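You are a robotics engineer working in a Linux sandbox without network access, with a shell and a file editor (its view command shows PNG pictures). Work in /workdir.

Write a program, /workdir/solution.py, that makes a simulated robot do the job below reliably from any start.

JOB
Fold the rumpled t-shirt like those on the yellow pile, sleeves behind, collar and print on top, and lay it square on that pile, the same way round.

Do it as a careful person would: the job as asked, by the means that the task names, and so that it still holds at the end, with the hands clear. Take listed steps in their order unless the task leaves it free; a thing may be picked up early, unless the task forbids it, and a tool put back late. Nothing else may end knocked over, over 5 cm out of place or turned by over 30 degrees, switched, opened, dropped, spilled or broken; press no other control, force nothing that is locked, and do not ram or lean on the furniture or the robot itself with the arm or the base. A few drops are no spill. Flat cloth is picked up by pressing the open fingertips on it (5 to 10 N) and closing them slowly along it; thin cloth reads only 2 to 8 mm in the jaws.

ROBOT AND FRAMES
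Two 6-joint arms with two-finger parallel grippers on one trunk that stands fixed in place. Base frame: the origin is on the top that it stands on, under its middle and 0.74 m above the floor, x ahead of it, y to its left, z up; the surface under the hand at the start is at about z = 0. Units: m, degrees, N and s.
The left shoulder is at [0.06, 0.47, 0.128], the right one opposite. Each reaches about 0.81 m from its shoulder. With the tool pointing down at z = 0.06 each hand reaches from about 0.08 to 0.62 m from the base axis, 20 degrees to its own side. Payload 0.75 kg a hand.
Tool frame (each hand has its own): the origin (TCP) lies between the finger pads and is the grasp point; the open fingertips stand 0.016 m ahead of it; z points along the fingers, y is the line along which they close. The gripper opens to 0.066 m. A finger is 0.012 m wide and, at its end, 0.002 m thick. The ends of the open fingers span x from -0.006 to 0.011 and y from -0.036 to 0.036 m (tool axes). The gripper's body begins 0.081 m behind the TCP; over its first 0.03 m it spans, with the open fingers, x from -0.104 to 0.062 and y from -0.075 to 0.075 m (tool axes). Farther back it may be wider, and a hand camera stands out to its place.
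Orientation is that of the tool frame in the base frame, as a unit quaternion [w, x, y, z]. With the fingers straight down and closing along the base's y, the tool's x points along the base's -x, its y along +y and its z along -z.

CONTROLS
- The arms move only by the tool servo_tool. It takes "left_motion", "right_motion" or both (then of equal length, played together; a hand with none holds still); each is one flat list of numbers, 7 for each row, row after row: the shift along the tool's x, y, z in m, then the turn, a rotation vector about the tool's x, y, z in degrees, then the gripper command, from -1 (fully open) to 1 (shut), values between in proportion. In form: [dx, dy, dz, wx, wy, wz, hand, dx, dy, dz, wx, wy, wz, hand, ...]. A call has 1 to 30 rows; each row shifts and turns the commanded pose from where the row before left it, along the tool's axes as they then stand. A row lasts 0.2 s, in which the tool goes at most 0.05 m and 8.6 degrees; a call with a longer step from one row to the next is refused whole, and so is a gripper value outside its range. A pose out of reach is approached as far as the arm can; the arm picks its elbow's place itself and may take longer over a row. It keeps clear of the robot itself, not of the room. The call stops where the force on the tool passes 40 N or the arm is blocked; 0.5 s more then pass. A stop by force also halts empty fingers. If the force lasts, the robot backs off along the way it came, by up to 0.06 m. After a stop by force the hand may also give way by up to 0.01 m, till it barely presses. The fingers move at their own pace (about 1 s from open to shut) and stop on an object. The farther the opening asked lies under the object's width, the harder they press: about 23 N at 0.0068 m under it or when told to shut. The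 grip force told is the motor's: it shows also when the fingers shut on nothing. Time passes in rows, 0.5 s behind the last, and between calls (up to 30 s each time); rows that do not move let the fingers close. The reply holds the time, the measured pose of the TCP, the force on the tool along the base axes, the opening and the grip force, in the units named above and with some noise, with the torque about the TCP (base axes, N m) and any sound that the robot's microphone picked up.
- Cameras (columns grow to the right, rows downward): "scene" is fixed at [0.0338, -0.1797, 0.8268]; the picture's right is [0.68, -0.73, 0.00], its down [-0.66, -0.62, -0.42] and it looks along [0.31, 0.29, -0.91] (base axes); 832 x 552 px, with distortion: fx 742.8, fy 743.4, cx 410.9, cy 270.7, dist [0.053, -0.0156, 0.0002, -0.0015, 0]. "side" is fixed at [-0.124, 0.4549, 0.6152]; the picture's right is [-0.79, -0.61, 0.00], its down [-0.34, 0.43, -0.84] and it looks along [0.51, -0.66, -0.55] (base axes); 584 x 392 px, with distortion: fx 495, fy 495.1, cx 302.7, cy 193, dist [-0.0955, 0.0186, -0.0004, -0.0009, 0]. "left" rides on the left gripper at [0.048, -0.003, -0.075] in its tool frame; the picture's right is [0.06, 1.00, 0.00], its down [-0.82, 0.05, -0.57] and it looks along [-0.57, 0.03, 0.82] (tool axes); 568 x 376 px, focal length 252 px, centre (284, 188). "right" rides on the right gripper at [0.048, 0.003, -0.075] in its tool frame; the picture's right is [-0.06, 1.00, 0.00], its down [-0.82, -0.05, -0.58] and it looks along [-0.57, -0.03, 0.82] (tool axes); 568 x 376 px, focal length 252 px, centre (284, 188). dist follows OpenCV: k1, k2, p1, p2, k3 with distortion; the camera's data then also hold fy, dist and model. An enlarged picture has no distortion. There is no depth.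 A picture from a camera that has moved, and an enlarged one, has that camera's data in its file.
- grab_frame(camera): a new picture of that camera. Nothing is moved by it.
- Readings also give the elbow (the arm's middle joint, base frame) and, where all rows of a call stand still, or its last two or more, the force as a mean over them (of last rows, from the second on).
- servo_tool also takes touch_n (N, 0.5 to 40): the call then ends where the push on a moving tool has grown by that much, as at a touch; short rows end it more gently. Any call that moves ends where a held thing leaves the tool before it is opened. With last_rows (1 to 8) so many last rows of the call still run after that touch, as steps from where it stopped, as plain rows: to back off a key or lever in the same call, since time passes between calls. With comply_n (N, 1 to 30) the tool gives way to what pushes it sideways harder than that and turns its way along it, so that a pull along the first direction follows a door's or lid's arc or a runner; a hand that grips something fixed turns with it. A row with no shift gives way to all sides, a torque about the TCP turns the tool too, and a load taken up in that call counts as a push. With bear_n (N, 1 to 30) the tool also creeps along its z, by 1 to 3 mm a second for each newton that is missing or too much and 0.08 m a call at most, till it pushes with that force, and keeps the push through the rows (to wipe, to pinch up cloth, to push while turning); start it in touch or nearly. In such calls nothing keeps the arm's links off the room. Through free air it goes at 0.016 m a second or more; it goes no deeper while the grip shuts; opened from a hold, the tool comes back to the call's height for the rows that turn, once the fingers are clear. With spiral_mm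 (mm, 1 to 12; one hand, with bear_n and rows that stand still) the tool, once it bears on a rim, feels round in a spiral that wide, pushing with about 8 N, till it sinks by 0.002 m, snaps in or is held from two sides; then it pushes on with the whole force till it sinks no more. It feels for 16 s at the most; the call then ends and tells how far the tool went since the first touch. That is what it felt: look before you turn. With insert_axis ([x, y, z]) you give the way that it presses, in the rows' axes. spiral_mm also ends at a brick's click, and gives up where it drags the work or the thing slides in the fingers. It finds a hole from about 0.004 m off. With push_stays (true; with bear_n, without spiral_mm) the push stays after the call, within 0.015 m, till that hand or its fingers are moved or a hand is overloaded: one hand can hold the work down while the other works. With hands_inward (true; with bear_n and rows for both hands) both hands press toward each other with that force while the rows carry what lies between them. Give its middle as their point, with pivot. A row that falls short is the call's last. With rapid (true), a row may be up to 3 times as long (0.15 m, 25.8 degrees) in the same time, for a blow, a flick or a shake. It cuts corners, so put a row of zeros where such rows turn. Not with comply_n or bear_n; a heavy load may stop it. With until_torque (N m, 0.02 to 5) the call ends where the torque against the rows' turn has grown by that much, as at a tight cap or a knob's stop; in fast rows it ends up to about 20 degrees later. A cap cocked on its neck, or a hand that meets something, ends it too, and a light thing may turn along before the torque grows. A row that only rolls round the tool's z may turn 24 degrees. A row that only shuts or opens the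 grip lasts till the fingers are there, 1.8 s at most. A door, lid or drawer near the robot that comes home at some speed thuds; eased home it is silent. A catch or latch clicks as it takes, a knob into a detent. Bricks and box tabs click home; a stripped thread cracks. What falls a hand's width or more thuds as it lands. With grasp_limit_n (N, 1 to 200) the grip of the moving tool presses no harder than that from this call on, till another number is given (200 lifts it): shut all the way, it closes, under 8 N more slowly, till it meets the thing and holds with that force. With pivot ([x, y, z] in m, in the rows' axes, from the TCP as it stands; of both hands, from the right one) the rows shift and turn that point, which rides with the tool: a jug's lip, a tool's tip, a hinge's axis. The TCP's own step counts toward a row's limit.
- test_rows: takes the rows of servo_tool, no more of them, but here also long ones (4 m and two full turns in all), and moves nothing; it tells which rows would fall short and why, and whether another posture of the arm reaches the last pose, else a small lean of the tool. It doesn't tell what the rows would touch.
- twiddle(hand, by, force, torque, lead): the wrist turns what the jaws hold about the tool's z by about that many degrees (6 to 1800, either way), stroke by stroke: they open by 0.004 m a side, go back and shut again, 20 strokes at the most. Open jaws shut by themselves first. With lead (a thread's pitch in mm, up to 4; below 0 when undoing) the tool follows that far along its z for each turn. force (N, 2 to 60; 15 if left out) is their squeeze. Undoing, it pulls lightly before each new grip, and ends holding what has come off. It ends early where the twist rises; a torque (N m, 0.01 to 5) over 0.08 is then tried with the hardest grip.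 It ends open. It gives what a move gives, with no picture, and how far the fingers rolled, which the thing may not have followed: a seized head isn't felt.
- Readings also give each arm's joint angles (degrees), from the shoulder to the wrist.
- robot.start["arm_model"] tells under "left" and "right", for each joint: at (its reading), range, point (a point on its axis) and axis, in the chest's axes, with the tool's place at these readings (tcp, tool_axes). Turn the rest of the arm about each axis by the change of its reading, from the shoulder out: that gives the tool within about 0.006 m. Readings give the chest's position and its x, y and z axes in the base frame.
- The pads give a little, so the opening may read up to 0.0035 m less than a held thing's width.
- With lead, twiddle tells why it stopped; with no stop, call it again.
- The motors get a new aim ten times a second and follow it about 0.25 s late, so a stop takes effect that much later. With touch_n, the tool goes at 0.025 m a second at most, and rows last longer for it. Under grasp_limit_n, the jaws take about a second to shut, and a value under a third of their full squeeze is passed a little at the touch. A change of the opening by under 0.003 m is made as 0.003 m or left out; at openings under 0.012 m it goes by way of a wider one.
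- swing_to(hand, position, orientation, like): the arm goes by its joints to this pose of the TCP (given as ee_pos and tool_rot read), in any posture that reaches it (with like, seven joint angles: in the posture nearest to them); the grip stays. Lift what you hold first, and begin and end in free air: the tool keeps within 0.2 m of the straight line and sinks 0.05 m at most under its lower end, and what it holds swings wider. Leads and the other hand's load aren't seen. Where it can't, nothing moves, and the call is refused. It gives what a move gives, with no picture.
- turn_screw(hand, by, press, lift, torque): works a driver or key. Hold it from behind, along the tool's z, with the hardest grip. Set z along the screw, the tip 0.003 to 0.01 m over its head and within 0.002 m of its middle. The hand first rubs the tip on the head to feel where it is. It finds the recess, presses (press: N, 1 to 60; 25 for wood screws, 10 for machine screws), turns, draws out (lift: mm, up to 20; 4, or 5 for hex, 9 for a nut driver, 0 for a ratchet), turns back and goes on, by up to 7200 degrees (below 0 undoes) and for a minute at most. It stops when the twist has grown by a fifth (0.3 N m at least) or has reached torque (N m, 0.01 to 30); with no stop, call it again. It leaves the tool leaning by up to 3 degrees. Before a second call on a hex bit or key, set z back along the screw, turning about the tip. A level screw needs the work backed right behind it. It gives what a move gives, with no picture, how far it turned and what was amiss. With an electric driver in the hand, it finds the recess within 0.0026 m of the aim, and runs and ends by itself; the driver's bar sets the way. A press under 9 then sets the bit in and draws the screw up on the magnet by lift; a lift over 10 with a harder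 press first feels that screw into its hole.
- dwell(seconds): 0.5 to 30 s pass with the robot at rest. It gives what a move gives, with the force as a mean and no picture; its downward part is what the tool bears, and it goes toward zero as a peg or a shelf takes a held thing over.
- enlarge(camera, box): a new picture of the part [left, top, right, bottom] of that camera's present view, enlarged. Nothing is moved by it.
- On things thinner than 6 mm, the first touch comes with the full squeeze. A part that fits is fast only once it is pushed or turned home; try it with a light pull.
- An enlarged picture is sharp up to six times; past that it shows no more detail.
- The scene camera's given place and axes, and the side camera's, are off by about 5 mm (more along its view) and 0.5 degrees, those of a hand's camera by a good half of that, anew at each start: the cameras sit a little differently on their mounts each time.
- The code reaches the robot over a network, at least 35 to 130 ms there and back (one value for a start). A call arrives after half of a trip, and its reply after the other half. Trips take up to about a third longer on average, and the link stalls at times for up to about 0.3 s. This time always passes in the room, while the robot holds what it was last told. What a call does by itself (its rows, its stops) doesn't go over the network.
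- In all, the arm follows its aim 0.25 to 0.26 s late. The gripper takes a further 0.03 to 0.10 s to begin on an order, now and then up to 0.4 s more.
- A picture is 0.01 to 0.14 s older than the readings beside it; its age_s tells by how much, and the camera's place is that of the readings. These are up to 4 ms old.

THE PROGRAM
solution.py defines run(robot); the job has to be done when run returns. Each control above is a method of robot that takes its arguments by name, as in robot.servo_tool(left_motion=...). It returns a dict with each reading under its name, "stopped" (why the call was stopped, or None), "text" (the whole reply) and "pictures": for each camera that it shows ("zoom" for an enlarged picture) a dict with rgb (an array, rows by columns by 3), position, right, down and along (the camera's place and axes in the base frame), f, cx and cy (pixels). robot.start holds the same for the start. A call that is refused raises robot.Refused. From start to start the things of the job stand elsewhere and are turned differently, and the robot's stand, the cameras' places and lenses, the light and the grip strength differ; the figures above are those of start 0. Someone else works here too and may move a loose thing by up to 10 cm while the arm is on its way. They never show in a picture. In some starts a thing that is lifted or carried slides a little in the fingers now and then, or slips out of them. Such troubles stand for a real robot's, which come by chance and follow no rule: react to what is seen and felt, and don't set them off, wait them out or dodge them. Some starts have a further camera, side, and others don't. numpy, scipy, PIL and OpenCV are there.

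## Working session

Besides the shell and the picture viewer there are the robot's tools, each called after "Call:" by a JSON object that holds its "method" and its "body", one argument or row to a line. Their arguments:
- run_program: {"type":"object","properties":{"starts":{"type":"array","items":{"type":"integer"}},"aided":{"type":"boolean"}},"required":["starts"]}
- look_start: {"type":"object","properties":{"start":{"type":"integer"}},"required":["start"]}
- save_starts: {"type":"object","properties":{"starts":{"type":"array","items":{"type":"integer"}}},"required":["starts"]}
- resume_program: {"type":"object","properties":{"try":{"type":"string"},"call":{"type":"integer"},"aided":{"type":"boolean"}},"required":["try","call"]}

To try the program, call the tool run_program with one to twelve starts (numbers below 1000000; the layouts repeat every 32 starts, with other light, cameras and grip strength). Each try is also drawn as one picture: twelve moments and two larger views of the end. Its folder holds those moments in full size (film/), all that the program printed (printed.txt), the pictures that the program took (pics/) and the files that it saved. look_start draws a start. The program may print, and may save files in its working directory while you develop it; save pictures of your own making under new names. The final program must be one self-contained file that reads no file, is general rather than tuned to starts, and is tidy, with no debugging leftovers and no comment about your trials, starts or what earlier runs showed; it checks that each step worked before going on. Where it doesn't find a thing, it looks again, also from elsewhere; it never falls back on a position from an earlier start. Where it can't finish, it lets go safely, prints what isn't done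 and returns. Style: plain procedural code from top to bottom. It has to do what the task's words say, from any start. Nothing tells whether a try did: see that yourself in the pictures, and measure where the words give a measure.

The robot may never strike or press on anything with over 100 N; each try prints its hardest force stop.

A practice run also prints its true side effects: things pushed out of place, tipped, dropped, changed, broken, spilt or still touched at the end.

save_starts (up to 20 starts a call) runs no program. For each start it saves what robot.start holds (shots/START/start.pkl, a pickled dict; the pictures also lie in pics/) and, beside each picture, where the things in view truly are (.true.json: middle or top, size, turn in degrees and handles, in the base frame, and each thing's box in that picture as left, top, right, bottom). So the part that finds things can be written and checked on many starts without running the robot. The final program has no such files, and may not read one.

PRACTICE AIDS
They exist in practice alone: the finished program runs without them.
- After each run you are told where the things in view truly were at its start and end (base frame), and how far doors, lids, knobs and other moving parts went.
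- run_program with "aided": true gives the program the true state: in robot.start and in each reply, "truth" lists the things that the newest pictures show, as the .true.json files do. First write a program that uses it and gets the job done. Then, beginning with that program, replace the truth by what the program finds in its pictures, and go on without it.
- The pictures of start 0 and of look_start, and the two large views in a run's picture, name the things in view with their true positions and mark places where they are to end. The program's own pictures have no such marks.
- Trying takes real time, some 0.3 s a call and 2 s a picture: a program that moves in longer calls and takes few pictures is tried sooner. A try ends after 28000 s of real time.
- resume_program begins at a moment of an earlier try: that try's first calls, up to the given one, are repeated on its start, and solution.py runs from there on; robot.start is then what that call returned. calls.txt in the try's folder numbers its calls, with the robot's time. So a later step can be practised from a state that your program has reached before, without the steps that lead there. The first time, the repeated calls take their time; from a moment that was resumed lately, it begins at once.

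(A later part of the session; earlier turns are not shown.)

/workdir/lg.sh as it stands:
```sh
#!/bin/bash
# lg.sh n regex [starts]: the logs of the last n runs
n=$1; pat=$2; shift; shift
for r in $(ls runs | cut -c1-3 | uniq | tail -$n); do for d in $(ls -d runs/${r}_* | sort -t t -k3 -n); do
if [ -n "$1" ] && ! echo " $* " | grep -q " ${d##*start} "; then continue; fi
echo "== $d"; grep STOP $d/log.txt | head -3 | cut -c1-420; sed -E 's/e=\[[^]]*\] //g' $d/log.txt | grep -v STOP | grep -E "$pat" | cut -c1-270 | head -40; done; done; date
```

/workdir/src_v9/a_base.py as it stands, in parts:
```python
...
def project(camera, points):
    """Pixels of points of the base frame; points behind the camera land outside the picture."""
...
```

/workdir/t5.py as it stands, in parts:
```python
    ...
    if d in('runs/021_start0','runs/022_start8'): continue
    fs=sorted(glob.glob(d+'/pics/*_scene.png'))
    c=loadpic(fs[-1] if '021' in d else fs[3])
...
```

Call:
{"method": "run_program", "body": {
  "starts": [1,13,21,30,7,22,2,10],
  "aided": true
}}

```text
start 1: the program ran to its end; ended at 221 s after 144 calls; force stops 0; side effects: none; picture: runs/086_start1/film.png
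truly, at the start (base frame, m): yellow t-shirt middle [0.313, 0.096, 0.023], its own corners (two of the hem, then the upper outer ends) [[0.404, 0.09, 0.002], [0.353, 0.166, 0.015], [0.285, 0.197, 0.011], [0.318, -0.011, 0.001]], the middle of its top edge [0.22, 0.159, 0.015], 24% lying open; folded yellow t-shirt middle [0.303, -0.315, 0.051], turned -90.0 degrees; folded yellow t-shirt middle [0.303, -0.321, 0.03], turned -89.0 degrees; folded white t-shirt middle [0.323, 0.507, 0.071], turned -91.0 degrees; folded yellow t-shirt middle [0.308, -0.316, 0.01], turned -91.0 degrees; folded white t-shirt middle [0.324, 0.504, 0.05], turned -90.0 degrees; folded white t-shirt middle [0.322, 0.499, 0.03], turned -89.0 degrees; folded white t-shirt middle [0.328, 0.505, 0.01], turned -91.0 degrees
truly, at the end (base frame, m): yellow t-shirt middle [0.276, -0.312, 0.076], its own corners (two of the hem, then the upper outer ends) [[0.324, -0.236, 0.068], [0.304, -0.396, 0.074], [0.334, -0.302, 0.065], [0.315, -0.331, 0.064]], the middle of its top edge [0.396, -0.315, 0.063], 32% lying open; folded white t-shirt middle [0.323, 0.507, 0.071], turned -91.0 degrees; folded yellow t-shirt middle [0.303, -0.315, 0.051], turned -90.0 degrees; folded white t-shirt middle [0.324, 0.504, 0.05], turned -90.0 degrees; folded yellow t-shirt middle [0.303, -0.321, 0.03], turned -89.0 degrees; folded white t-shirt middle [0.322, 0.499, 0.03], turned -89.0 degrees; folded yellow t-shirt middle [0.308, -0.316, 0.01], turned -91.0 degrees; folded white t-shirt middle [0.328, 0.505, 0.01], turned -91.0 degrees

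start 13: the program ran to its end; ended at 255 s after 176 calls; force stops 0; side effects: none; picture: runs/086_start13/film.png
truly, at the start (base frame, m): yellow t-shirt middle [0.321, 0.117, 0.023], its own corners (two of the hem, then the upper outer ends) [[0.394, 0.172, 0.002], [0.306, 0.197, 0.015], [0.234, 0.175, 0.011], [0.394, 0.039, 0.001]], the middle of its top edge [0.209, 0.105, 0.015], 24% lying open; folded white t-shirt middle [0.323, 0.507, 0.071], turned -91.0 degrees; folded white t-shirt middle [0.323, 0.504, 0.05], turned -90.0 degrees; folded white t-shirt middle [0.322, 0.499, 0.03], turned -89.0 degrees; folded yellow t-shirt middle [0.303, -0.315, 0.051], turned -90.0 degrees; folded white t-shirt middle [0.327, 0.506, 0.01], turned -91.0 degrees; folded yellow t-shirt middle [0.303, -0.321, 0.03], turned -89.0 degrees; folded yellow t-shirt middle [0.308, -0.315, 0.01], turned -91.0 degrees
truly, at the end (base frame, m): yellow t-shirt middle [0.273, -0.323, 0.08], its own corners (two of the hem, then the upper outer ends) [[0.324, -0.277, 0.066], [0.317, -0.403, 0.065], [0.311, -0.326, 0.071], [0.291, -0.285, 0.087]], the middle of its top edge [0.38, -0.29, 0.063], 27% lying open; folded yellow t-shirt middle [0.303, -0.315, 0.051], turned -90.0 degrees; folded white t-shirt middle [0.323, 0.507, 0.071], turned -91.0 degrees; folded yellow t-shirt middle [0.303, -0.321, 0.03], turned -89.0 degrees; folded white t-shirt middle [0.323, 0.504, 0.05], turned -90.0 degrees; folded yellow t-shirt middle [0.308, -0.315, 0.01], turned -91.0 degrees; folded white t-shirt middle [0.322, 0.499, 0.03], turned -89.0 degrees; folded white t-shirt middle [0.327, 0.506, 0.01], turned -91.0 degrees

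start 21: the program ran to its end; ended at 241 s after 158 calls; force stops 0; side effects: none; picture: runs/086_start21/film.png
truly, at the start (base frame, m): yellow t-shirt middle [0.274, 0.03, 0.023], its own corners (two of the hem, then the upper outer ends) [[0.365, 0.025, 0.002], [0.314, 0.101, 0.015], [0.245, 0.13, 0.011], [0.28, -0.077, 0.001]], the middle of its top edge [0.18, 0.092, 0.015], 24% lying open; folded yellow t-shirt middle [0.303, -0.365, 0.051], turned -90.0 degrees; folded yellow t-shirt middle [0.303, -0.371, 0.03], turned -89.0 degrees; folded white t-shirt middle [0.323, 0.457, 0.071], turned -91.0 degrees; folded yellow t-shirt middle [0.308, -0.366, 0.01], turned -91.0 degrees; folded white t-shirt middle [0.324, 0.454, 0.05], turned -90.0 degrees; folded white t-shirt middle [0.322, 0.449, 0.03], turned -89.0 degrees; folded white t-shirt middle [0.328, 0.455, 0.01], turned -91.0 degrees
truly, at the end (base frame, m): yellow t-shirt middle [0.26, -0.354, 0.077], its own corners (two of the hem, then the upper outer ends) [[0.329, -0.308, 0.063], [0.34, -0.408, 0.069], [0.294, -0.356, 0.074], [0.244, -0.366, 0.067]], the middle of its top edge [0.35, -0.345, 0.065], 27% lying open; folded white t-shirt middle [0.323, 0.457, 0.071], turned -91.0 degrees; folded white t-shirt middle [0.324, 0.454, 0.05], turned -90.0 degrees; folded white t-shirt middle [0.322, 0.449, 0.03], turned -89.0 degrees; folded yellow t-shirt middle [0.303, -0.364, 0.051], turned -90.0 degrees; folded white t-shirt middle [0.328, 0.455, 0.01], turned -91.0 degrees; folded yellow t-shirt middle [0.303, -0.371, 0.03], turned -89.0 degrees; folded yellow t-shirt middle [0.308, -0.366, 0.01], turned -91.0 degrees

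start 30: the program ran to its end; ended at 232 s after 142 calls; force stops 0; side effects: none; picture: runs/086_start30/film.png
truly, at the start (base frame, m): yellow t-shirt middle [0.333, 0.052, 0.023], its own corners (two of the hem, then the upper outer ends) [[0.423, 0.056, 0.002], [0.365, 0.126, 0.015], [0.293, 0.149, 0.011], [0.349, -0.054, 0.001]], the middle of its top edge [0.233, 0.104, 0.015], 24% lying open; folded yellow t-shirt middle [0.303, -0.315, 0.051], turned -90.0 degrees; folded yellow t-shirt middle [0.303, -0.321, 0.03], turned -89.0 degrees; folded white t-shirt middle [0.323, 0.507, 0.071], turned -91.0 degrees; folded yellow t-shirt middle [0.308, -0.316, 0.01], turned -91.0 degrees; folded white t-shirt middle [0.324, 0.504, 0.05], turned -90.0 degrees; folded white t-shirt middle [0.322, 0.499, 0.03], turned -89.0 degrees; folded white t-shirt middle [0.328, 0.505, 0.01], turned -91.0 degrees
truly, at the end (base frame, m): yellow t-shirt middle [0.253, -0.32, 0.077], its own corners (two of the hem, then the upper outer ends) [[0.3, -0.3, 0.065], [0.308, -0.381, 0.068], [0.31, -0.341, 0.073], [0.284, -0.314, 0.062]], the middle of its top edge [0.369, -0.313, 0.063], 24% lying open; folded white t-shirt middle [0.323, 0.507, 0.071], turned -91.0 degrees; folded yellow t-shirt middle [0.299, -0.314, 0.051], turned -89.0 degrees; folded white t-shirt middle [0.324, 0.504, 0.05], turned -90.0 degrees; folded white t-shirt middle [0.322, 0.499, 0.03], turned -89.0 degrees; folded yellow t-shirt middle [0.299, -0.32, 0.03], turned -88.0 degrees; folded yellow t-shirt middle [0.308, -0.316, 0.01], turned -91.0 degrees; folded white t-shirt middle [0.328, 0.505, 0.01], turned -91.0 degrees

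start 7: the program ran to its end; ended at 232 s after 143 calls; force stops 0; side effects: gift tee is still touched; picture: runs/086_start7/film.png
truly, at the start (base frame, m): yellow t-shirt middle [0.313, 0.035, 0.023], its own corners (two of the hem, then the upper outer ends) [[0.403, 0.046, 0.002], [0.339, 0.111, 0.015], [0.266, 0.128, 0.011], [0.338, -0.07, 0.001]], the middle of its top edge [0.21, 0.079, 0.015], 24% lying open; folded white t-shirt middle [0.273, 0.507, 0.071], turned -91.0 degrees; folded yellow t-shirt middle [0.253, -0.315, 0.051], turned -90.0 degrees; folded white t-shirt middle [0.274, 0.504, 0.05], turned -90.0 degrees; folded yellow t-shirt middle [0.253, -0.321, 0.03], turned -89.0 degrees; folded white t-shirt middle [0.272, 0.499, 0.03], turned -89.0 degrees; folded yellow t-shirt middle [0.258, -0.316, 0.01], turned -91.0 degrees; caddy cross wall middle [0.405, -0.713, 0.037], turned 0.0 degrees; folded white t-shirt middle [0.278, 0.505, 0.01], turned -91.0 degrees; caddy cross wall middle [0.405, -0.751, 0.037], turned 0.0 degrees; marker plate middle [0.285, -0.74, 0.008], turned -90.0 degrees; cross wall holder middle [0.405, -0.77, 0.008], turned -90.0 degrees; pink memo block middle [0.195, -0.78, 0.039], turned -90.0 degrees
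truly, at the end (base frame, m): yellow t-shirt middle [0.22, -0.334, 0.073], its own corners (two of the hem, then the upper outer ends) [[0.266, -0.302, 0.069], [0.238, -0.401, 0.072], [0.258, -0.34, 0.07], [0.289, -0.32, 0.073]], the middle of its top edge [0.338, -0.374, 0.063], 32% lying open; folded white t-shirt middle [0.273, 0.507, 0.071], turned -91.0 degrees; folded yellow t-shirt middle [0.253, -0.315, 0.051], turned -90.0 degrees; folded white t-shirt middle [0.274, 0.504, 0.05], turned -90.0 degrees; folded yellow t-shirt middle [0.253, -0.321, 0.03], turned -89.0 degrees; folded white t-shirt middle [0.272, 0.499, 0.03], turned -89.0 degrees; folded yellow t-shirt middle [0.258, -0.316, 0.01], turned -91.0 degrees; folded white t-shirt middle [0.278, 0.505, 0.01], turned -91.0 degrees

start 22: the program ran to its end; ended at 235 s after 138 calls; force stops 0; side effects: none; picture: runs/086_start22/film.png
truly, at the start (base frame, m): yellow t-shirt middle [0.291, 0.158, 0.023], its own corners (two of the hem, then the upper outer ends) [[0.364, 0.212, 0.002], [0.276, 0.238, 0.015], [0.204, 0.217, 0.011], [0.364, 0.079, 0.001]], the middle of its top edge [0.179, 0.146, 0.015], 24% lying open; caddy cross wall middle [0.405, -0.663, 0.037], turned 0.0 degrees; caddy cross wall middle [0.405, -0.701, 0.037], turned 0.0 degrees; folded yellow t-shirt middle [0.253, -0.265, 0.051], turned -90.0 degrees; folded yellow t-shirt middle [0.253, -0.271, 0.03], turned -89.0 degrees; folded yellow t-shirt middle [0.258, -0.266, 0.01], turned -91.0 degrees; marker plate middle [0.285, -0.69, 0.008], turned -90.0 degrees; cross wall holder middle [0.405, -0.72, 0.008], turned -90.0 degrees; folded white t-shirt middle [0.273, 0.557, 0.071],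 turned -91.0 degrees; folded white t-shirt middle [0.274, 0.554, 0.05], turned -90.0 degrees; folded white t-shirt middle [0.272, 0.549, 0.03], turned -89.0 degrees; folded white t-shirt middle [0.278, 0.555, 0.01], turned -91.0 degrees
truly, at the end (base frame, m): yellow t-shirt middle [0.225, -0.256, 0.074], its own corners (two of the hem, then the upper outer ends) [[0.305, -0.191, 0.071], [0.301, -0.35, 0.067], [0.258, -0.292, 0.077], [0.245, -0.233, 0.066]], the middle of its top edge [0.33, -0.246, 0.063], 31% lying open; folded yellow t-shirt middle [0.253, -0.264, 0.051], turned -90.0 degrees; folded yellow t-shirt middle [0.253, -0.271, 0.03], turned -89.0 degrees; folded yellow t-shirt middle [0.258, -0.265, 0.01], turned -91.0 degrees; folded white t-shirt middle [0.273, 0.557, 0.071], turned -91.0 degrees; folded white t-shirt middle [0.274, 0.554, 0.05], turned -90.0 degrees; folded white t-shirt middle [0.272, 0.549, 0.03], turned -89.0 degrees; folded white t-shirt middle [0.278, 0.555, 0.01], turned -91.0 degrees

start 2: the program ran to its end; ended at 255 s after 154 calls; force stops 0; side effects: none; picture: runs/086_start2/film.png
truly, at the start (base frame, m): yellow t-shirt middle [0.337, 0.16, 0.023], its own corners (two of the hem, then the upper outer ends) [[0.423, 0.192, 0.002], [0.345, 0.24, 0.015], [0.27, 0.24, 0.011], [0.386, 0.064, 0.001]], the middle of its top edge [0.226, 0.179, 0.015], 24% lying open; folded white t-shirt middle [0.323, 0.557, 0.071], turned -91.0 degrees; caddy cross wall middle [0.455, -0.663, 0.037], turned 0.0 degrees; folded white t-shirt middle [0.324, 0.554, 0.05], turned -90.0 degrees; folded yellow t-shirt middle [0.303, -0.265, 0.051], turned -90.0 degrees; folded white t-shirt middle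 [0.322, 0.549, 0.03], turned -89.0 degrees; folded yellow t-shirt middle [0.303, -0.271, 0.03], turned -89.0 degrees; caddy cross wall middle [0.455, -0.701, 0.037], turned 0.0 degrees; folded yellow t-shirt middle [0.308, -0.266, 0.01], turned -91.0 degrees; marker plate middle [0.335, -0.69, 0.008], turned -90.0 degrees; folded white t-shirt middle [0.328, 0.555, 0.01], turned -91.0 degrees; cross wall holder middle [0.455, -0.72, 0.008], turned -90.0 degrees; pink memo block middle [0.245, -0.73, 0.039], turned -90.0 degrees
truly, at the end (base frame, m): yellow t-shirt middle [0.253, -0.268, 0.071], its own corners (two of the hem, then the upper outer ends) [[0.33, -0.232, 0.074], [0.304, -0.337, 0.07], [0.271, -0.32, 0.082], [0.296, -0.263, 0.075]], the middle of its top edge [0.365, -0.269, 0.063], 29% lying open; folded yellow t-shirt middle [0.303, -0.265, 0.051], turned -90.0 degrees; folded yellow t-shirt middle [0.303, -0.271, 0.03], turned -89.0 degrees; folded yellow t-shirt middle [0.308, -0.266, 0.01], turned -91.0 degrees; folded white t-shirt middle [0.323, 0.557, 0.071], turned -91.0 degrees; folded white t-shirt middle [0.324, 0.554, 0.05], turned -90.0 degrees; folded white t-shirt middle [0.322, 0.549, 0.03], turned -89.0 degrees; folded white t-shirt middle [0.328, 0.555, 0.01], turned -91.0 degrees

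start 10: the program ran to its end; ended at 215 s after 140 calls; force stops 0; side effects: none; picture: runs/086_start10/film.png
truly, at the start (base frame, m): yellow t-shirt middle [0.257, 0.069, 0.023], its own corners (two of the hem, then the upper outer ends) [[0.346, 0.086, 0.002], [0.278, 0.147, 0.015], [0.204, 0.159, 0.011], [0.288, -0.034, 0.001]], the middle of its top edge [0.151, 0.107, 0.015], 24% lying open; folded yellow t-shirt middle [0.303, -0.365, 0.051], turned -90.0 degrees; folded white t-shirt middle [0.323, 0.457, 0.071], turned -91.0 degrees; folded yellow t-shirt middle [0.303, -0.371, 0.03], turned -89.0 degrees; folded white t-shirt middle [0.324, 0.454, 0.05], turned -90.0 degrees; folded yellow t-shirt middle [0.308, -0.366, 0.01], turned -91.0 degrees; folded white t-shirt middle [0.322, 0.449, 0.03], turned -89.0 degrees; folded white t-shirt middle [0.328, 0.455, 0.01], turned -91.0 degrees
truly, at the end (base frame, m): yellow t-shirt middle [0.254, -0.367, 0.079], its own corners (two of the hem, then the upper outer ends) [[0.312, -0.355, 0.07], [0.309, -0.397, 0.065], [0.28, -0.365, 0.101], [0.294, -0.365, 0.082]], the middle of its top edge [0.366, -0.38, 0.063], 26% lying open; folded white t-shirt middle [0.323, 0.457, 0.071], turned -91.0 degrees; folded white t-shirt middle [0.324, 0.454, 0.05], turned -90.0 degrees; folded white t-shirt middle [0.322, 0.449, 0.03], turned -89.0 degrees; folded white t-shirt middle [0.328, 0.455, 0.01], turned -91.0 degrees; folded yellow t-shirt middle [0.302, -0.364, 0.051], turned -90.0 degrees; folded yellow t-shirt middle [0.302, -0.371, 0.03], turned -89.0 degrees; folded yellow t-shirt middle [0.308, -0.365, 0.01], turned -91.0 degrees
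```

```bash
cd /workdir && ./fin.py last 200; ./lg.sh 1 "flat |half slant|packet|END|pile fine" | cut -c1-200
```

```text
== runs/086_start1
#47 flat {hem=[0.5407, 0.0368, 0.0] heading=-4.3673 width=0.2873 length=0.3762} -0.2269 0.2201
#95 half slant 2.0754 0.2134
#111 pile fine [0.3036, -0.3168, 0.0] 0.0000 [-0.004, -0.008, 0.0]
#115 packet {middlheading=-1.0809 length=0.2011 width=0.1842} -1.0937
#115 packet hem [[0.236, 0.054, 0.017], [0.231, -0.059, 0.01]] cuffs [[0.27, -0.02, 0.017], [0.282, -0.045, 0.024]] neck [0.209, -0.021, 0.002] top 0.0440 corners [[0.219, 0.064], [0.216, -0.093], [0.
#141 END top 0.1010 neck [93 0] hem [[21 79] [1 -81]] cuffs [[31 13] [12 -16]] mid [-27 3] corners [[-116 -69] [85 -74] [77 84] [-110 82]]
== runs/086_start2
#60 flat {hem=[0.544, 0.0549, 0.0] heading=-6.3474 width=0.2875 length=0.3780} -0.1980 0.2166
#106 half slant 0.6688 0.2061
#122 pile fine [0.3026, -0.2594, 0.0] -0.7639 [0.0, -0.006, 0.0]
#126 packet {middlheading=0.0000 length=0.2020 width=0.1800} -3.8141
#126 packet hem [[0.223, 0.102, 0.007], [0.226, 0.01, 0.012]] cuffs [[0.285, 0.004, 0.015], [0.277, 0.066, 0.017]] neck [0.206, 0.052, 0.002] top 0.0420 corners [[0.192, 0.002], [0.386, -0.039], [0.39
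#151 END top 0.0990 neck [62 -4] hem [[27 33] [1 -72]] cuffs [[-32 -55] [-7 2]] mid [-50 -3] corners [[-142 -67] [63 -69] [57 71] [-124 89]]
== runs/086_start7
#135 STOP None [right hand out of reach, approached as far as the arm can: row 3 (row 3: the arm would meet the robo] l: p=[0.1518, -0.2411, 0.0874] aim=[0.1478, -0.2427, 0.1198] F=[3.9, -25.9, -2.2] 
#46 flat {hem=[0.5343, 0.044, 0.0] heading=-8.0391 width=0.2815 length=0.3684} -0.2253 0.2103
#94 half slant -2.0454 0.2088
#110 pile fine [0.2499, -0.3027, 0.0] -3.0529 [-0.002, -0.026, 0.0]
#114 packet {middlheading=4.7636 length=0.2026 width=0.2134} 4.6209
#114 packet hem [[0.249, 0.037, 0.006], [0.244, -0.044, 0.01]] cuffs [[0.299, -0.002, 0.028], [0.276, 0.02, 0.013]] neck [0.224, -0.035, 0.002] top 0.0430 corners [[0.236, 0.096], [0.253, -0.113], [0.
#140 END top 0.1120 neck [85 -59] hem [[13 13] [-15 -86]] cuffs [[5 -25] [36 -5]] mid [-33 -19] corners [[-110 -84] [80 -94] [65 77] [-101 80]]
== runs/086_start10
#46 flat {hem=[0.5385, 0.0352, 0.0] heading=-7.2190 width=0.2829 length=0.3784} -0.2304 0.2134
#92 half slant -2.9980 0.2098
#108 pile fine [0.3054, -0.3566, 0.0] -2.2906 [-0.002, -0.016, 0.0]
#112 packet {middlheading=1.2189 length=0.2015 width=0.1889} 2.2913
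#112 packet hem [[0.218, 0.011, 0.01], [0.218, -0.065, 0.006]] cuffs [[0.302, -0.011, 0.01], [0.267, -0.006, 0.017]] neck [0.205, -0.032, 0.002] top 0.0430 corners [[0.216, 0.063], [0.224, -0.12], [0.
#137 END top 0.1110 neck [63 -15] hem [[9 10] [6 -32]] cuffs [[-23 0] [-9 0]] mid [-49 -2] corners [[-133 -71] [38 -79] [79 35] [-99 88]]
== runs/086_start13
#63 flat {hem=[0.5511, 0.0266, 0.0] heading=-3.4178 width=0.2846 length=0.3806} -0.2276 0.2208
#125 half slant 6.9238 0.1928
#141 pile fine [0.2946, -0.3286, 0.0] 0.7639 [0.006, -0.002, 0.0]
#145 packet {middlheading=0.0000 length=0.2060 width=0.1980} 1.4321
#145 packet hem [[0.243, 0.021, 0.009], [0.25, -0.113, 0.019]] cuffs [[0.294, -0.042, 0.019], [0.31, 0.004, 0.011]] neck [0.228, -0.027, 0.002] top 0.0380 corners [[0.234, -0.118], [0.414, -0.12], [0.
#173 END top 0.1090 neck [77 25] hem [[21 38] [14 -88]] cuffs [[8 -11] [-12 30]] mid [-30 -8] corners [[-115 55] [-109 -77] [85 -69] [72 73]]
== runs/086_start21
#50 flat {hem=[0.53, 0.0234, 0.0] heading=2.7542 width=0.2854 length=0.3709} -0.2225 0.2221
#108 half slant -3.6696 0.2031
#124 pile fine [0.2994, -0.3705, 0.0] 0.7639 [0.018, 0.014, 0.0]
#128 packet {middlheading=0.9548 length=0.1968 width=0.1925} 4.5782
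#128 packet hem [[0.232, 0.001, 0.026], [0.233, -0.087, 0.011]] cuffs [[0.314, -0.027, 0.019], [0.318, -0.05, 0.029]] neck [0.23, -0.032, 0.002] top 0.0450 corners [[0.256, 0.058], [0.242, -0.119], [0
#155 END top 0.1020 neck [47 20] hem [[26 57] [37 -43]] cuffs [[-9 9] [-59 -1]] mid [-43 11] corners [[-107 102] [-105 -76] [61 -57] [51 70]]
== runs/086_start22
#48 flat {hem=[0.5359, 0.0512, 0.0] heading=-10.3681 width=0.2924 length=0.3847} -0.2281 0.2084
#88 half slant -0.4522 0.2173
#104 pile fine [0.258, -0.2681, 0.0] 0.7639 [-0.004, -0.002, 0.0]
#108 packet {middlheading=1.2189 length=0.1929 width=0.1929} 3.8172
#108 packet hem [[0.2, 0.071, 0.007], [0.204, -0.028, 0.019]] cuffs [[0.275, 0.003, 0.017], [0.279, 0.056, 0.029]] neck [0.202, 0.007, 0.002] top 0.0370 corners [[0.197, 0.102], [0.205, -0.069], [0.38
#135 END top 0.0970 neck [77 18] hem [[52 73] [48 -86]] cuffs [[5 -28] [-8 31]] mid [-28 8] corners [[-107 -78] [39 -105] [55 98] [-108 101]]
== runs/086_start30
#52 flat {hem=[0.5496, 0.0308, 0.0] heading=-4.0516 width=0.2910 length=0.3853} -0.2259 0.2159
#93 half slant 4.8599 0.2082
#109 pile fine [0.3, -0.3121, 0.0] 0.7639 [0.006, -0.01, 0.0]
#113 packet {middlheading=7.1250 length=0.2133 width=0.1627} 8.3431
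#113 packet hem [[0.217, -0.013, 0.022], [0.229, -0.053, 0.015]] cuffs [[0.283, -0.06, 0.011], [0.254, -0.031, 0.034]] neck [0.194, -0.04, 0.002] top 0.0470 corners [[0.212, 0.039], [0.207, -0.111], [
#139 END top 0.1070 neck [66 2] hem [[-3 15] [5 -66]] cuffs [[7 -26] [-19 1]] mid [-50 -5] corners [[-129 66] [-132 -70] [70 -63] [25 68]]
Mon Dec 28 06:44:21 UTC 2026
```

View /workdir/v/a.png

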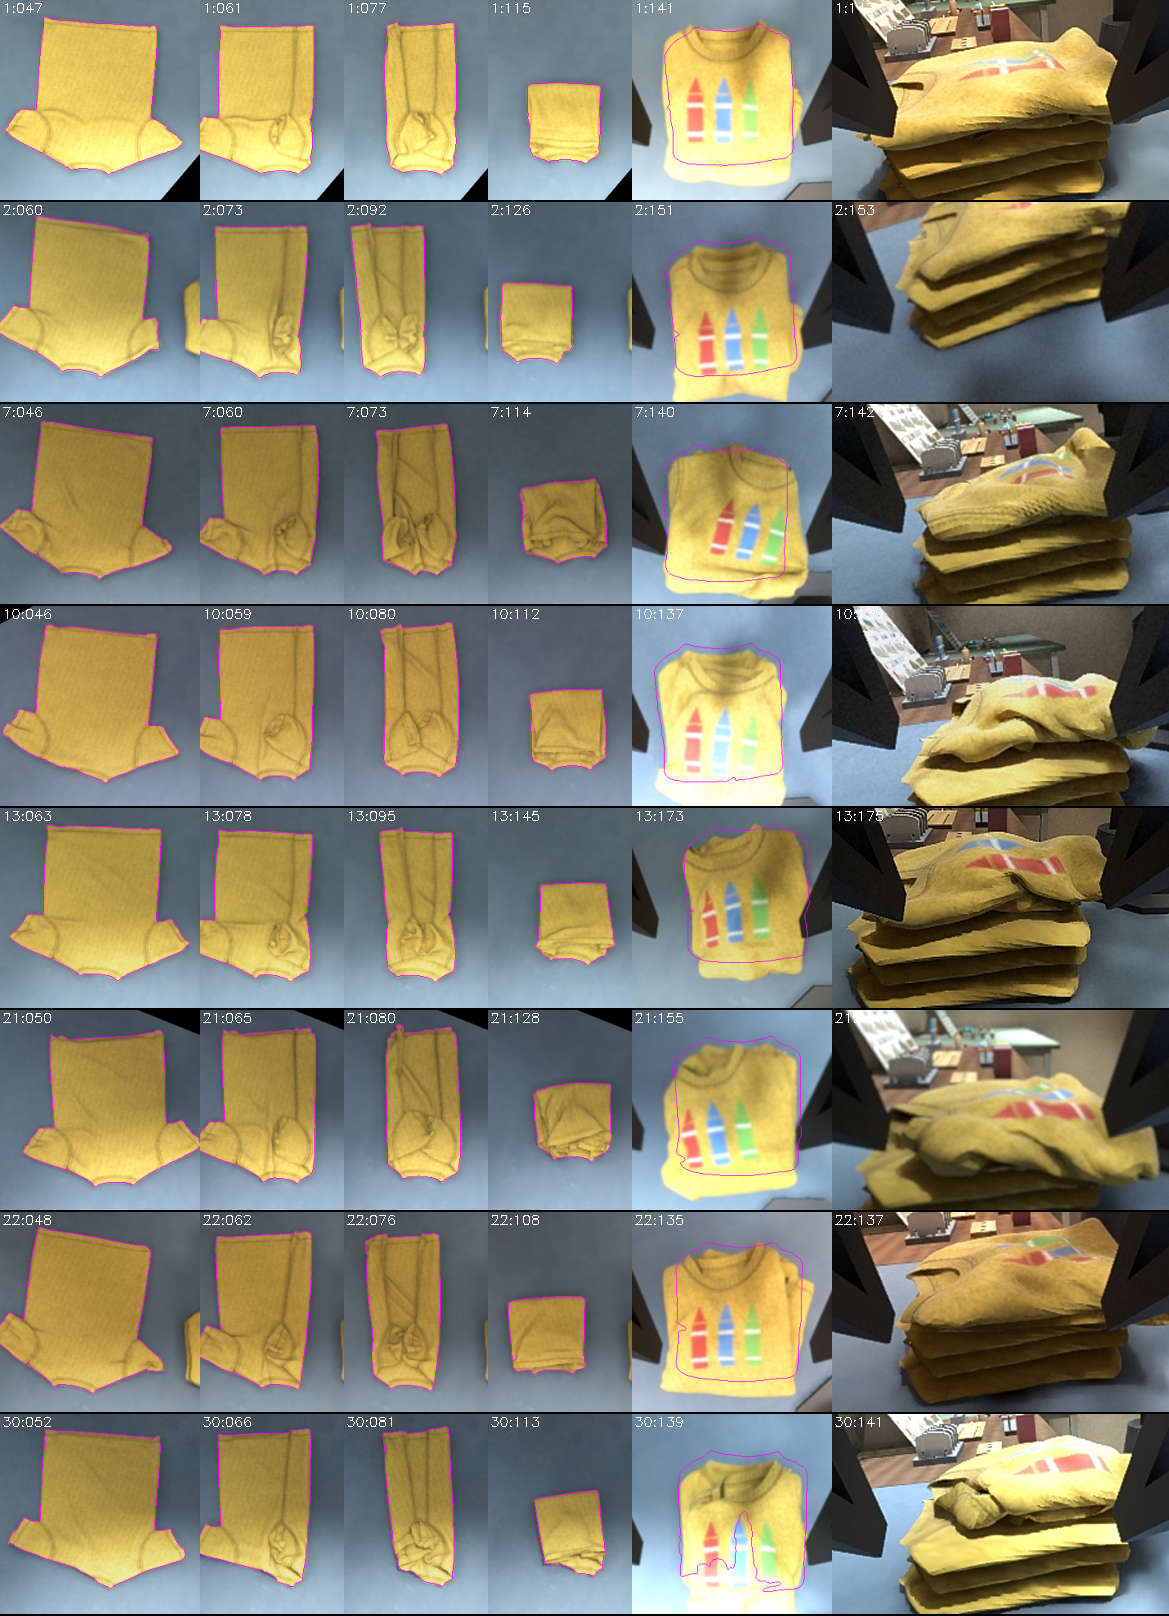

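```bash
cd /workdir && ls runs/086_start7/pics | tail -32 | tr '\n' ' '; cat runs/086_start7/pics/$(ls runs/086_start7/pics | grep scene.json | tail -1) | head -c 600; echo; sed -n 1,200p runs/086_start7/log.txt | sed -E 's/e=\[[^]]*\] //g' | awk '/#7[3-9]|#8|#9/' | cut -c1-220; cat half.py | head -30
```

```text
076_right.json 076_right.png 089_scene.json 089_scene.png 091_left.json 091_left.png 092_right.json 092_right.png 111_scene.json 111_scene.png 113_scene.json 113_scene.png 120_right.json 120_right.png 122_right.json 122_right.png 125_right.json 125_right.png 130_left.json 130_left.png 133_right.json 133_right.png 136_scene.json 136_scene.png 138_left.json 138_left.png 139_right.json 139_right.png 165_right.json 165_right.png 167_right.json 167_right.png {"position": [0.0363, -0.1571, 1.0603], "right": [0.1323, -0.9912, 0.0], "down": [-0.9574, -0.1278, -0.2589], "along": [0.2566, 0.0342, -0.9659], "f": 714.6, "cx": 410.9, "cy": 270.7, "fy": 715.2, "dist": [0.053, -0.0156, 0.0002, -0.0015, 0], "model": "radial", "age_s": 0.131}
#8 match left [0.2639, 0.1186] shift [0.002, -0.004] total [0.002, -0.004] score 0.9593
#9 match right [0.3555, -0.0798] shift [0.004, 0.014] total [0.004, 0.014] score 0.9808
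#73 look t=124.7 err {left=[0.006, -0.001, 0.0] right=[0.003, 0.015, 0.0]} own [[0.5410 0.0620 0.0140] [0.5480 -0.0340 0.0200] [0.2890 -0.0210 0.0300] [0.2500 0.0210 0.0170]] neck [0.1880 -0.0040 0.0060] 0.5600 0.0350
#73 follow 0.4905 4.0000 [-0.004, 0.03, 0.0]
#73 body now {hem=[0.5383, 0.016, 0.0] heading=4.9609 width=0.2815 length=0.3684}
#73 strip [0.0837 -0.0987] [0.0895 -0.1016] [0.0876 -0.0994] [0.0926 -0.0908] -0.0044 0.3712
#75 match left [0.5276, 0.0809] shift [0.004, 0.014] total [0.01, 0.013] score 0.9589
#76 match right [0.5428, -0.0658] shift [0.016, 0.01] total [0.019, 0.025] score 0.9510
#81 pinch t=133.6 l: p=[0.5377, 0.0904, 0.0215] miss=[0.0001, -0.0035] Fz=9.5 gap=0.0031; r: p=[0.5631, -0.0431, 0.0327] miss=[0.0013, -0.0023] Fz=7.1 gap=0.002;
#85 pinch t=138.2 r: p=[0.5569, -0.0382, 0.0321] miss=[-0.0013, 0.0009] Fz=5.3 gap=0.002;
#90 pinch t=147.8 r: p=[0.5556, -0.0358, 0.033] miss=[0.0011, 0.0016] Fz=7.2 gap=0.0034;
#92 half frame {hem=[0.2102, -0.0234, 0.0] heading=6.5889} 0.1299
#93 folded t=153.1 l: p=[0.2914, 0.0571, 0.0878] F=[1.9, -5.3, 2.7] gap=0.0028; r: p=[0.3117, -0.0624, 0.0677] F=[7.0, 11.6, -3.5] gap=0.0031;
#94 half slant -2.0454 0.2088
#97 ELBOW [0.0326, 0.5045, 0.4318] [0.2825, 0.2544, 0.1903]
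#!/usr/bin/env python3
import sys,glob,re,numpy as np
run=sys.argv[1]
if run=='last': run=sorted(glob.glob('runs/*'))[-1].split('/')[1][:3]
def lists(s): return [eval(x.replace(' ',',').replace(',,',',')) for x in re.findall(r'\[\[.*?\]\]|\[[^\[\]]*\]',s)]
for d in sorted([d for r in run.split(',') for d in glob.glob(f'runs/{r}_*')],key=lambda d:int(d.split('start')[1])):
    L=open(d+'/log.txt').read().split('\n')
    ip=[i for i,l in enumerate(L) if ' packet ' in l]
    if not ip: continue
    looks=[i for i,l in enumerate(L[:ip[0]]) if ' look ' in l]
    print('==',d)
    for i in looks[-2:]:
        l=L[i]; own=np.array(lists(l[l.index('own'):l.index('neck')])[0]); neck=np.array(lists(l[l.index('neck'):])[0])
        m=own[:2].mean(0); v=m-neck; h=own[0]-own[1]
        print('  hem',np.round(1000*own[:2,:2]).astype(int).tolist(),'neck',np.round(1000*neck[:2]).astype(int).tolist(),'axis %.0f'%np.degrees(np.arctan2(v[1],v[0])) if np.hypot(*v[:2])>.1 else 'hem-neck %s'%np.round(1000*v[:2]),'hemline %.0f'%(np.degrees(np.arctan2(h[1],h[0]))-90), l.split()[-1], l[l.index('err'):l.index('own')])
    for l in L[looks[-2] if len(looks)>1 else 0:ip[0]+1]:
        if re.search('body now|folded|pinch|packet|half',l): print('   ',re.sub(r' F=\[.*?\]|miss=\[.*?\]|t=\S+','',l)[:210])
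```

```bash
cd /workdir && cat > sc.py <<'E'
#!/usr/bin/env python3
# sc.py run n_last scale [starts]: top views of the last n scene pictures of each try
import sys,glob,json,cv2,numpy as np
from PIL import Image
exec(open('src/a_base.py').read())
run=sys.argv[1]; a,b=[int(x) if x else None for x in sys.argv[2].split(':')]; res=float(sys.argv[3])/1000
if run=='last': run=sorted(glob.glob('runs/*'))[-1].split('/')[1][:3]
ds=sorted([d for r in run.split(',') for d in glob.glob(f'runs/{r}_*')],key=lambda d:int(d.split('start')[1]))
if sys.argv[4:]: ds=[d for d in ds if d.split('start')[1] in sys.argv[4:]]
rows=[]
for d in ds:
    ims=[]
    for f in sorted(glob.glob(d+'/pics/*_scene.png'))[a:b]:
        cam=json.load(open(f[:-3]+'json')); cam['rgb']=np.array(Image.open(f).convert('RGB'))
        x,y=np.meshgrid(np.arange(0.15,0.6,res),np.arange(-0.16,0.16,res),indexing='ij')
        px=project(cam,np.stack([x,y,np.full_like(x,0.015)],-1))
        im=cv2.remap(cam['rgb'],px[...,0],px[...,1],cv2.INTER_CUBIC)[::-1,::-1,::-1].copy()
        cv2.putText(im,d.split('start')[1]+':'+f.split('/')[-1][:3],(2,12),0,.45,(255,255,255),1);ims.append(im)
    if not ims: continue
    r=np.hstack(ims)
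    if rows and rows[-1].shape[1]+r.shape[1]<1950: rows[-1]=np.hstack([rows[-1],r])
    else: rows.append(r)
w=max(r.shape[1] for r in rows)
cv2.imwrite('v/a.png',np.vstack([np.pad(r,((0,2),(0,w-r.shape[1]),(0,0))) for r in rows]))
E
chmod +x sc.py; ./sc.py 086 -4: 1.35; for s in 1 2 7 10 13 21 22 30; do echo "== $s"; grep -E "pinch|strip|half slant" runs/086_start$s/log.txt | sed -n '/strip/,/half slant/p' | sed -E 's/miss=\[[^]]*\] //g; s/t=[0-9.]+ //' | cut -c1-160; done
```

```text
== 1
#77 strip [0.0780 -0.0924] [0.0862 -0.0940] [0.0851 -0.0912] [0.0859 -0.0884] -0.0088 0.3762
#86 pinch l: p=[0.5484, 0.0432, 0.022] Fz=11.6 gap=0.0015; r: p=[0.5449, -0.0859, 0.0172] Fz=10.2 gap=0.0033;
#91 pinch l: p=[0.5459, 0.0424, 0.0234] Fz=7.0 gap=0.0037;
#95 half slant 2.0754 0.2134
== 2
#92 strip [0.0948 -0.0861] [0.0917 -0.0830] [0.0883 -0.0786] [0.0886 -0.0723] -0.0115 0.3741
#102 pinch l: p=[0.5358, 0.1302, 0.0228] Fz=9.5 gap=0.0025; r: p=[0.5277, -0.011, 0.0203] Fz=10.2 gap=0.0033;
#106 half slant 0.6688 0.2061
== 7
#73 strip [0.0837 -0.0987] [0.0895 -0.1016] [0.0876 -0.0994] [0.0926 -0.0908] -0.0044 0.3712
#81 pinch l: p=[0.5377, 0.0904, 0.0215] Fz=9.5 gap=0.0031; r: p=[0.5631, -0.0431, 0.0327] Fz=7.1 gap=0.002;
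#85 pinch r: p=[0.5569, -0.0382, 0.0321] Fz=5.3 gap=0.002;
#90 pinch r: p=[0.5556, -0.0358, 0.033] Fz=7.2 gap=0.0034;
#94 half slant -2.0454 0.2088
== 10
#80 strip [0.0884 -0.0940] [0.0858 -0.0971] [0.0904 -0.0945] [0.0991 -0.0858] -0.0080 0.3816
#88 pinch l: p=[0.5435, 0.0607, 0.0266] Fz=9.4 gap=0.0029; r: p=[0.5605, -0.0746, 0.0283] Fz=7.9 gap=0.0036;
#92 half slant -2.9980 0.2098
== 13
#95 strip [0.0910 -0.0912] [0.0811 -0.0932] [0.0705 -0.0896] [0.0661 -0.1062] -0.0099 0.3739
#105 pinch l: p=[0.539, 0.0683, 0.0187] Fz=9.7 gap=0.003; r: p=[0.5277, -0.086, 0.0093] Fz=8.6 gap=0.0019;
#113 pinch r: p=[0.5259, -0.0821, 0.0098] Fz=8.4 gap=0.0;
#121 pinch r: p=[0.523, -0.0814, 0.0086] Fz=7.6 gap=0.0037;
#125 half slant 6.9238 0.1928
== 21
#80 strip [0.0824 -0.0903] [0.0916 -0.0893] [0.0961 -0.0868] [0.1007 -0.0822] -0.0215 0.3770
#89 pinch l: p=[0.5376, 0.049, 0.0262] Fz=9.9 gap=0.0019; r: p=[0.541, -0.0853, 0.0159] Fz=9.5 gap=0.0;
#96 pinch l: p=[0.5364, 0.0456, 0.025] Fz=7.5 gap=0.0019; r: p=[0.5396, -0.0824, 0.0172] Fz=10.5 gap=0.0019;
#104 pinch l: p=[0.5322, 0.0419, 0.0284] Fz=9.2 gap=0.0022; r: p=[0.5375, -0.0813, 0.0149] Fz=11.9 gap=0.0045;
#108 half slant -3.6696 0.2031
== 22
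#76 strip [0.0891 -0.0959] [0.0936 -0.0898] [0.0915 -0.0837] [0.0977 -0.0695] -0.0096 0.3907
#84 pinch l: p=[0.5201, 0.0959, 0.0215] Fz=8.6 gap=0.0026; r: p=[0.5261, -0.053, 0.0172] Fz=7.6 gap=0.0024;
#88 half slant -0.4522 0.2173
== 30
#81 strip [0.0772 -0.0876] [0.0803 -0.0833] [0.0806 -0.0789] [0.0762 -0.0705] -0.0120 0.3851
#89 pinch l: p=[0.5269, 0.0604, 0.0256] Fz=9.1 gap=0.0024; r: p=[0.5405, -0.0654, 0.0241] Fz=7.6 gap=0.0032;
#93 half slant 4.8599 0.2082
```

View /workdir/v/a.png

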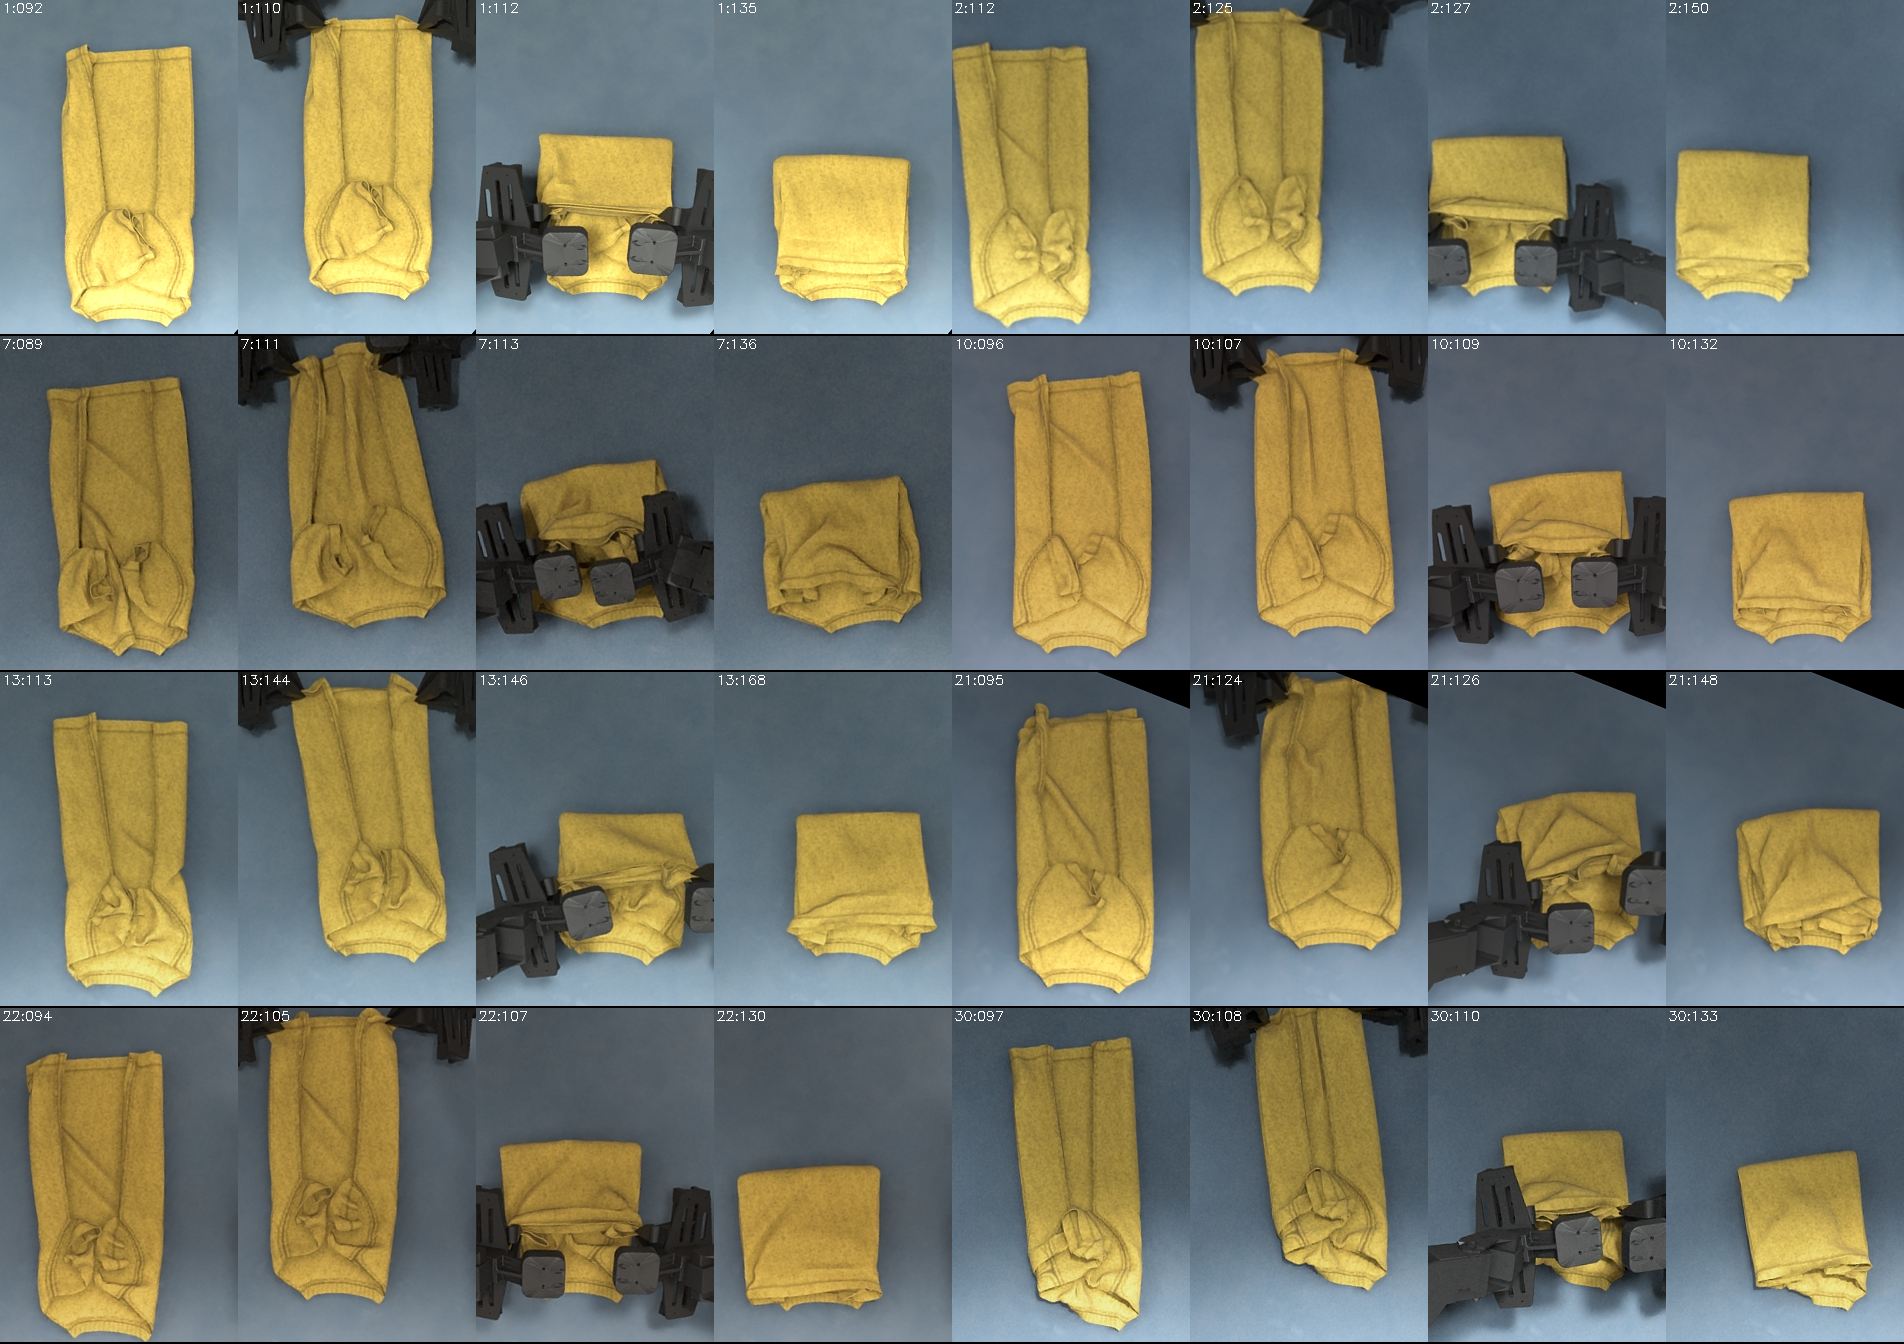

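```bash
cd /workdir && python3 - <<'E'
import glob,re
for d in sorted(glob.glob('runs/086_*'),key=lambda d:int(d.split('start')[1])):
    L=open(d+'/log.txt').read().split('\n')
    for h,H in (('l','left'),('r','right')):
        out=[];off=None
        for l in L:
            m=re.search(r'match '+H+r' .*total (\[.*?\])',l)
            if m: off=eval(m[1])
            m=re.search(h+r': p=(\[.*?\]).*?Fz=([-\d.]+)',l) if ' pinch ' in l else None
            if m and off is not None:
                p=eval(m[1]); out.append('(%2.0f,%3.0f)z%2.0f o%3.0f,%3.0f'%(100*p[0],100*p[1],1000*p[2],1000*off[0],1000*off[1])); off=None
        print(d[9:].ljust(8),h,' | '.join(out))
E
```

```text
start1   l (30, 19)z18 o 18,-12 | (56,  0)z24 o 14,-16 | (48, 17)z16 o 14, -4 | (25,-16)z17 o  7, -9 | (54, 11)z20 o 17, -9 | (55,  4)z22 o 12, -7 | (38,  5)z20 o 13, -6
start1   r (34, -2)z17 o 10, -2 | (16,  3)z15 o  8,  4 | (46, -7)z15 o 11,  1 | (53,-10)z20 o 12, -1 | (26, 20)z12 o 11,  2 | (54, -9)z17 o 11,-11 | (37,-10)z23 o  9,-21
start2   l (28, 24)z19 o -2, -2 | (55,  2)z22 o  4, -6 | (47, 21)z19 o -1, -4 | (25,-10)z20 o -8, -6 | (53, 13)z19 o  2, -5 | (54, 13)z23 o  3,-13 | (38, 12)z29 o  1, -5
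start2   r (40,  6)z16 o -6,-24 | (16, -0)z16 o  0,-10 | (43, -6)z16 o -1,-13 | (50, -9)z18 o -2,-15 | (26, 18)z12 o  4,-11 | (53, -1)z20 o -5,-13 | (36, -2)z25 o -4,-11
start7   l (27, 11)z20 o  2, -4 | (52,  1)z24 o  2,  8 | (46, 21)z17 o 12,  0 | (24,-14)z16 o  3, -7 | (53, 12)z19 o  7,  1 | (54,  9)z22 o 10, 13 | (38, 10)z23 o 10, 18
start7   r (36, -6)z19 o  4, 14 | (15,  2)z19 o -8, 12 | (45, -3)z24 o  6, 11 | (51, -8)z20 o  6, 12 | (27, 19)z27 o  2, 18 | (56, -4)z33 o 19, 25 | (40, -6)z36 o 11, 18
start10  l (20, 15)z22 o -6,-14 | (54,  2)z24 o  4, -4 | (47, 20)z20 o 11,-11 | (24,-16)z20 o  1,-16 | (53, 11)z20 o  3, -9 | (54,  6)z27 o  7, -5 | (37,  5)z32 o  5,  0
start10  r (30, -3)z19 o -4,  0 | (14,  2)z17 o-10,  8 | (45, -3)z22 o  3,  6 | (52,-10)z20 o  0, -1 | (26, 20)z22 o  1, 10 | (56, -7)z28 o 12, -2 | (38, -9)z31 o  8, -8
start13  l (24, 17)z21 o  8,-10 | (54,  0)z23 o  6, -8 | (45, 17)z17 o  9, -5 | (26,-18)z18 o  6,-11 | (54, 12)z20 o  7, -7 | (54,  7)z19 o  3,  0 | (39,  3)z21 o  1,  6
start13  r (42,  5)z12 o  8,-10 | (17,  2)z13 o 18, -8 | (46, -9)z 9 o  5,-13 | (55,-12)z18 o 17, -9 | (27, 19)z 4 o  5,-14 | (53, -9)z 9 o -3,-14 | (39,-12)z12 o -1,-23
start21  l (25, 14)z22 o -6, 16 | (53,  3)z18 o -6, 16 | (44, 17)z20 o -4, 10 | (27,-19)z17 o  3, 13 | (53, 13)z17 o -5, 11 | (54,  5)z26 o-11, -4 | (37,  4)z36 o -9, -4
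start21  r (30, -8)z18 o -6,  2 | (15,  1)z18 o -8, 12 | (46, -9)z15 o -3,  7 | (53,-10)z20 o -5,  9 | (25, 20)z15 o -9, 12 | (54, -9)z16 o -7, -6 | (39,-12)z16 o -7,-16
start22  l (21, 22)z20 o -2, -8 | (54,  0)z22 o -8, -8 | (47, 21)z18 o -5,-10 | (22,-12)z18 o -5, -9 | (52, 12)z19 o -5,-11 | (52, 10)z22 o-11,-10 | (35,  9)z27 o -6,-12
start22  r (38,  9)z20 o -8,-12 | (16,  1)z19 o -2, -6 | (43, -4)z17 o -5, -5 | (50, -9)z20 o -1, -5 | (25, 17)z16 o -9, -6 | (53, -5)z17 o-12,-12 | (36, -6)z20 o -7,-13
start30  l (30, 14)z21 o-14, -2 | (56,  0)z24 o-10,  0 | (49, 18)z20 o-14, -1 | (24,-16)z23 o-11, -1 | (52, 13)z20 o-14,  1 | (53,  6)z26 o-17, -4 | (35,  4)z32 o-13, -2
start30  r (37, -6)z19 o-16, -6 | (16, -0)z19 o-14, -4 | (46, -8)z18 o-15,  3 | (51,-10)z19 o-19, -1 | (25, 19)z16 o-17,  1 | (54, -7)z24 o-17, -2 | (38, -9)z29 o -9, -9
```

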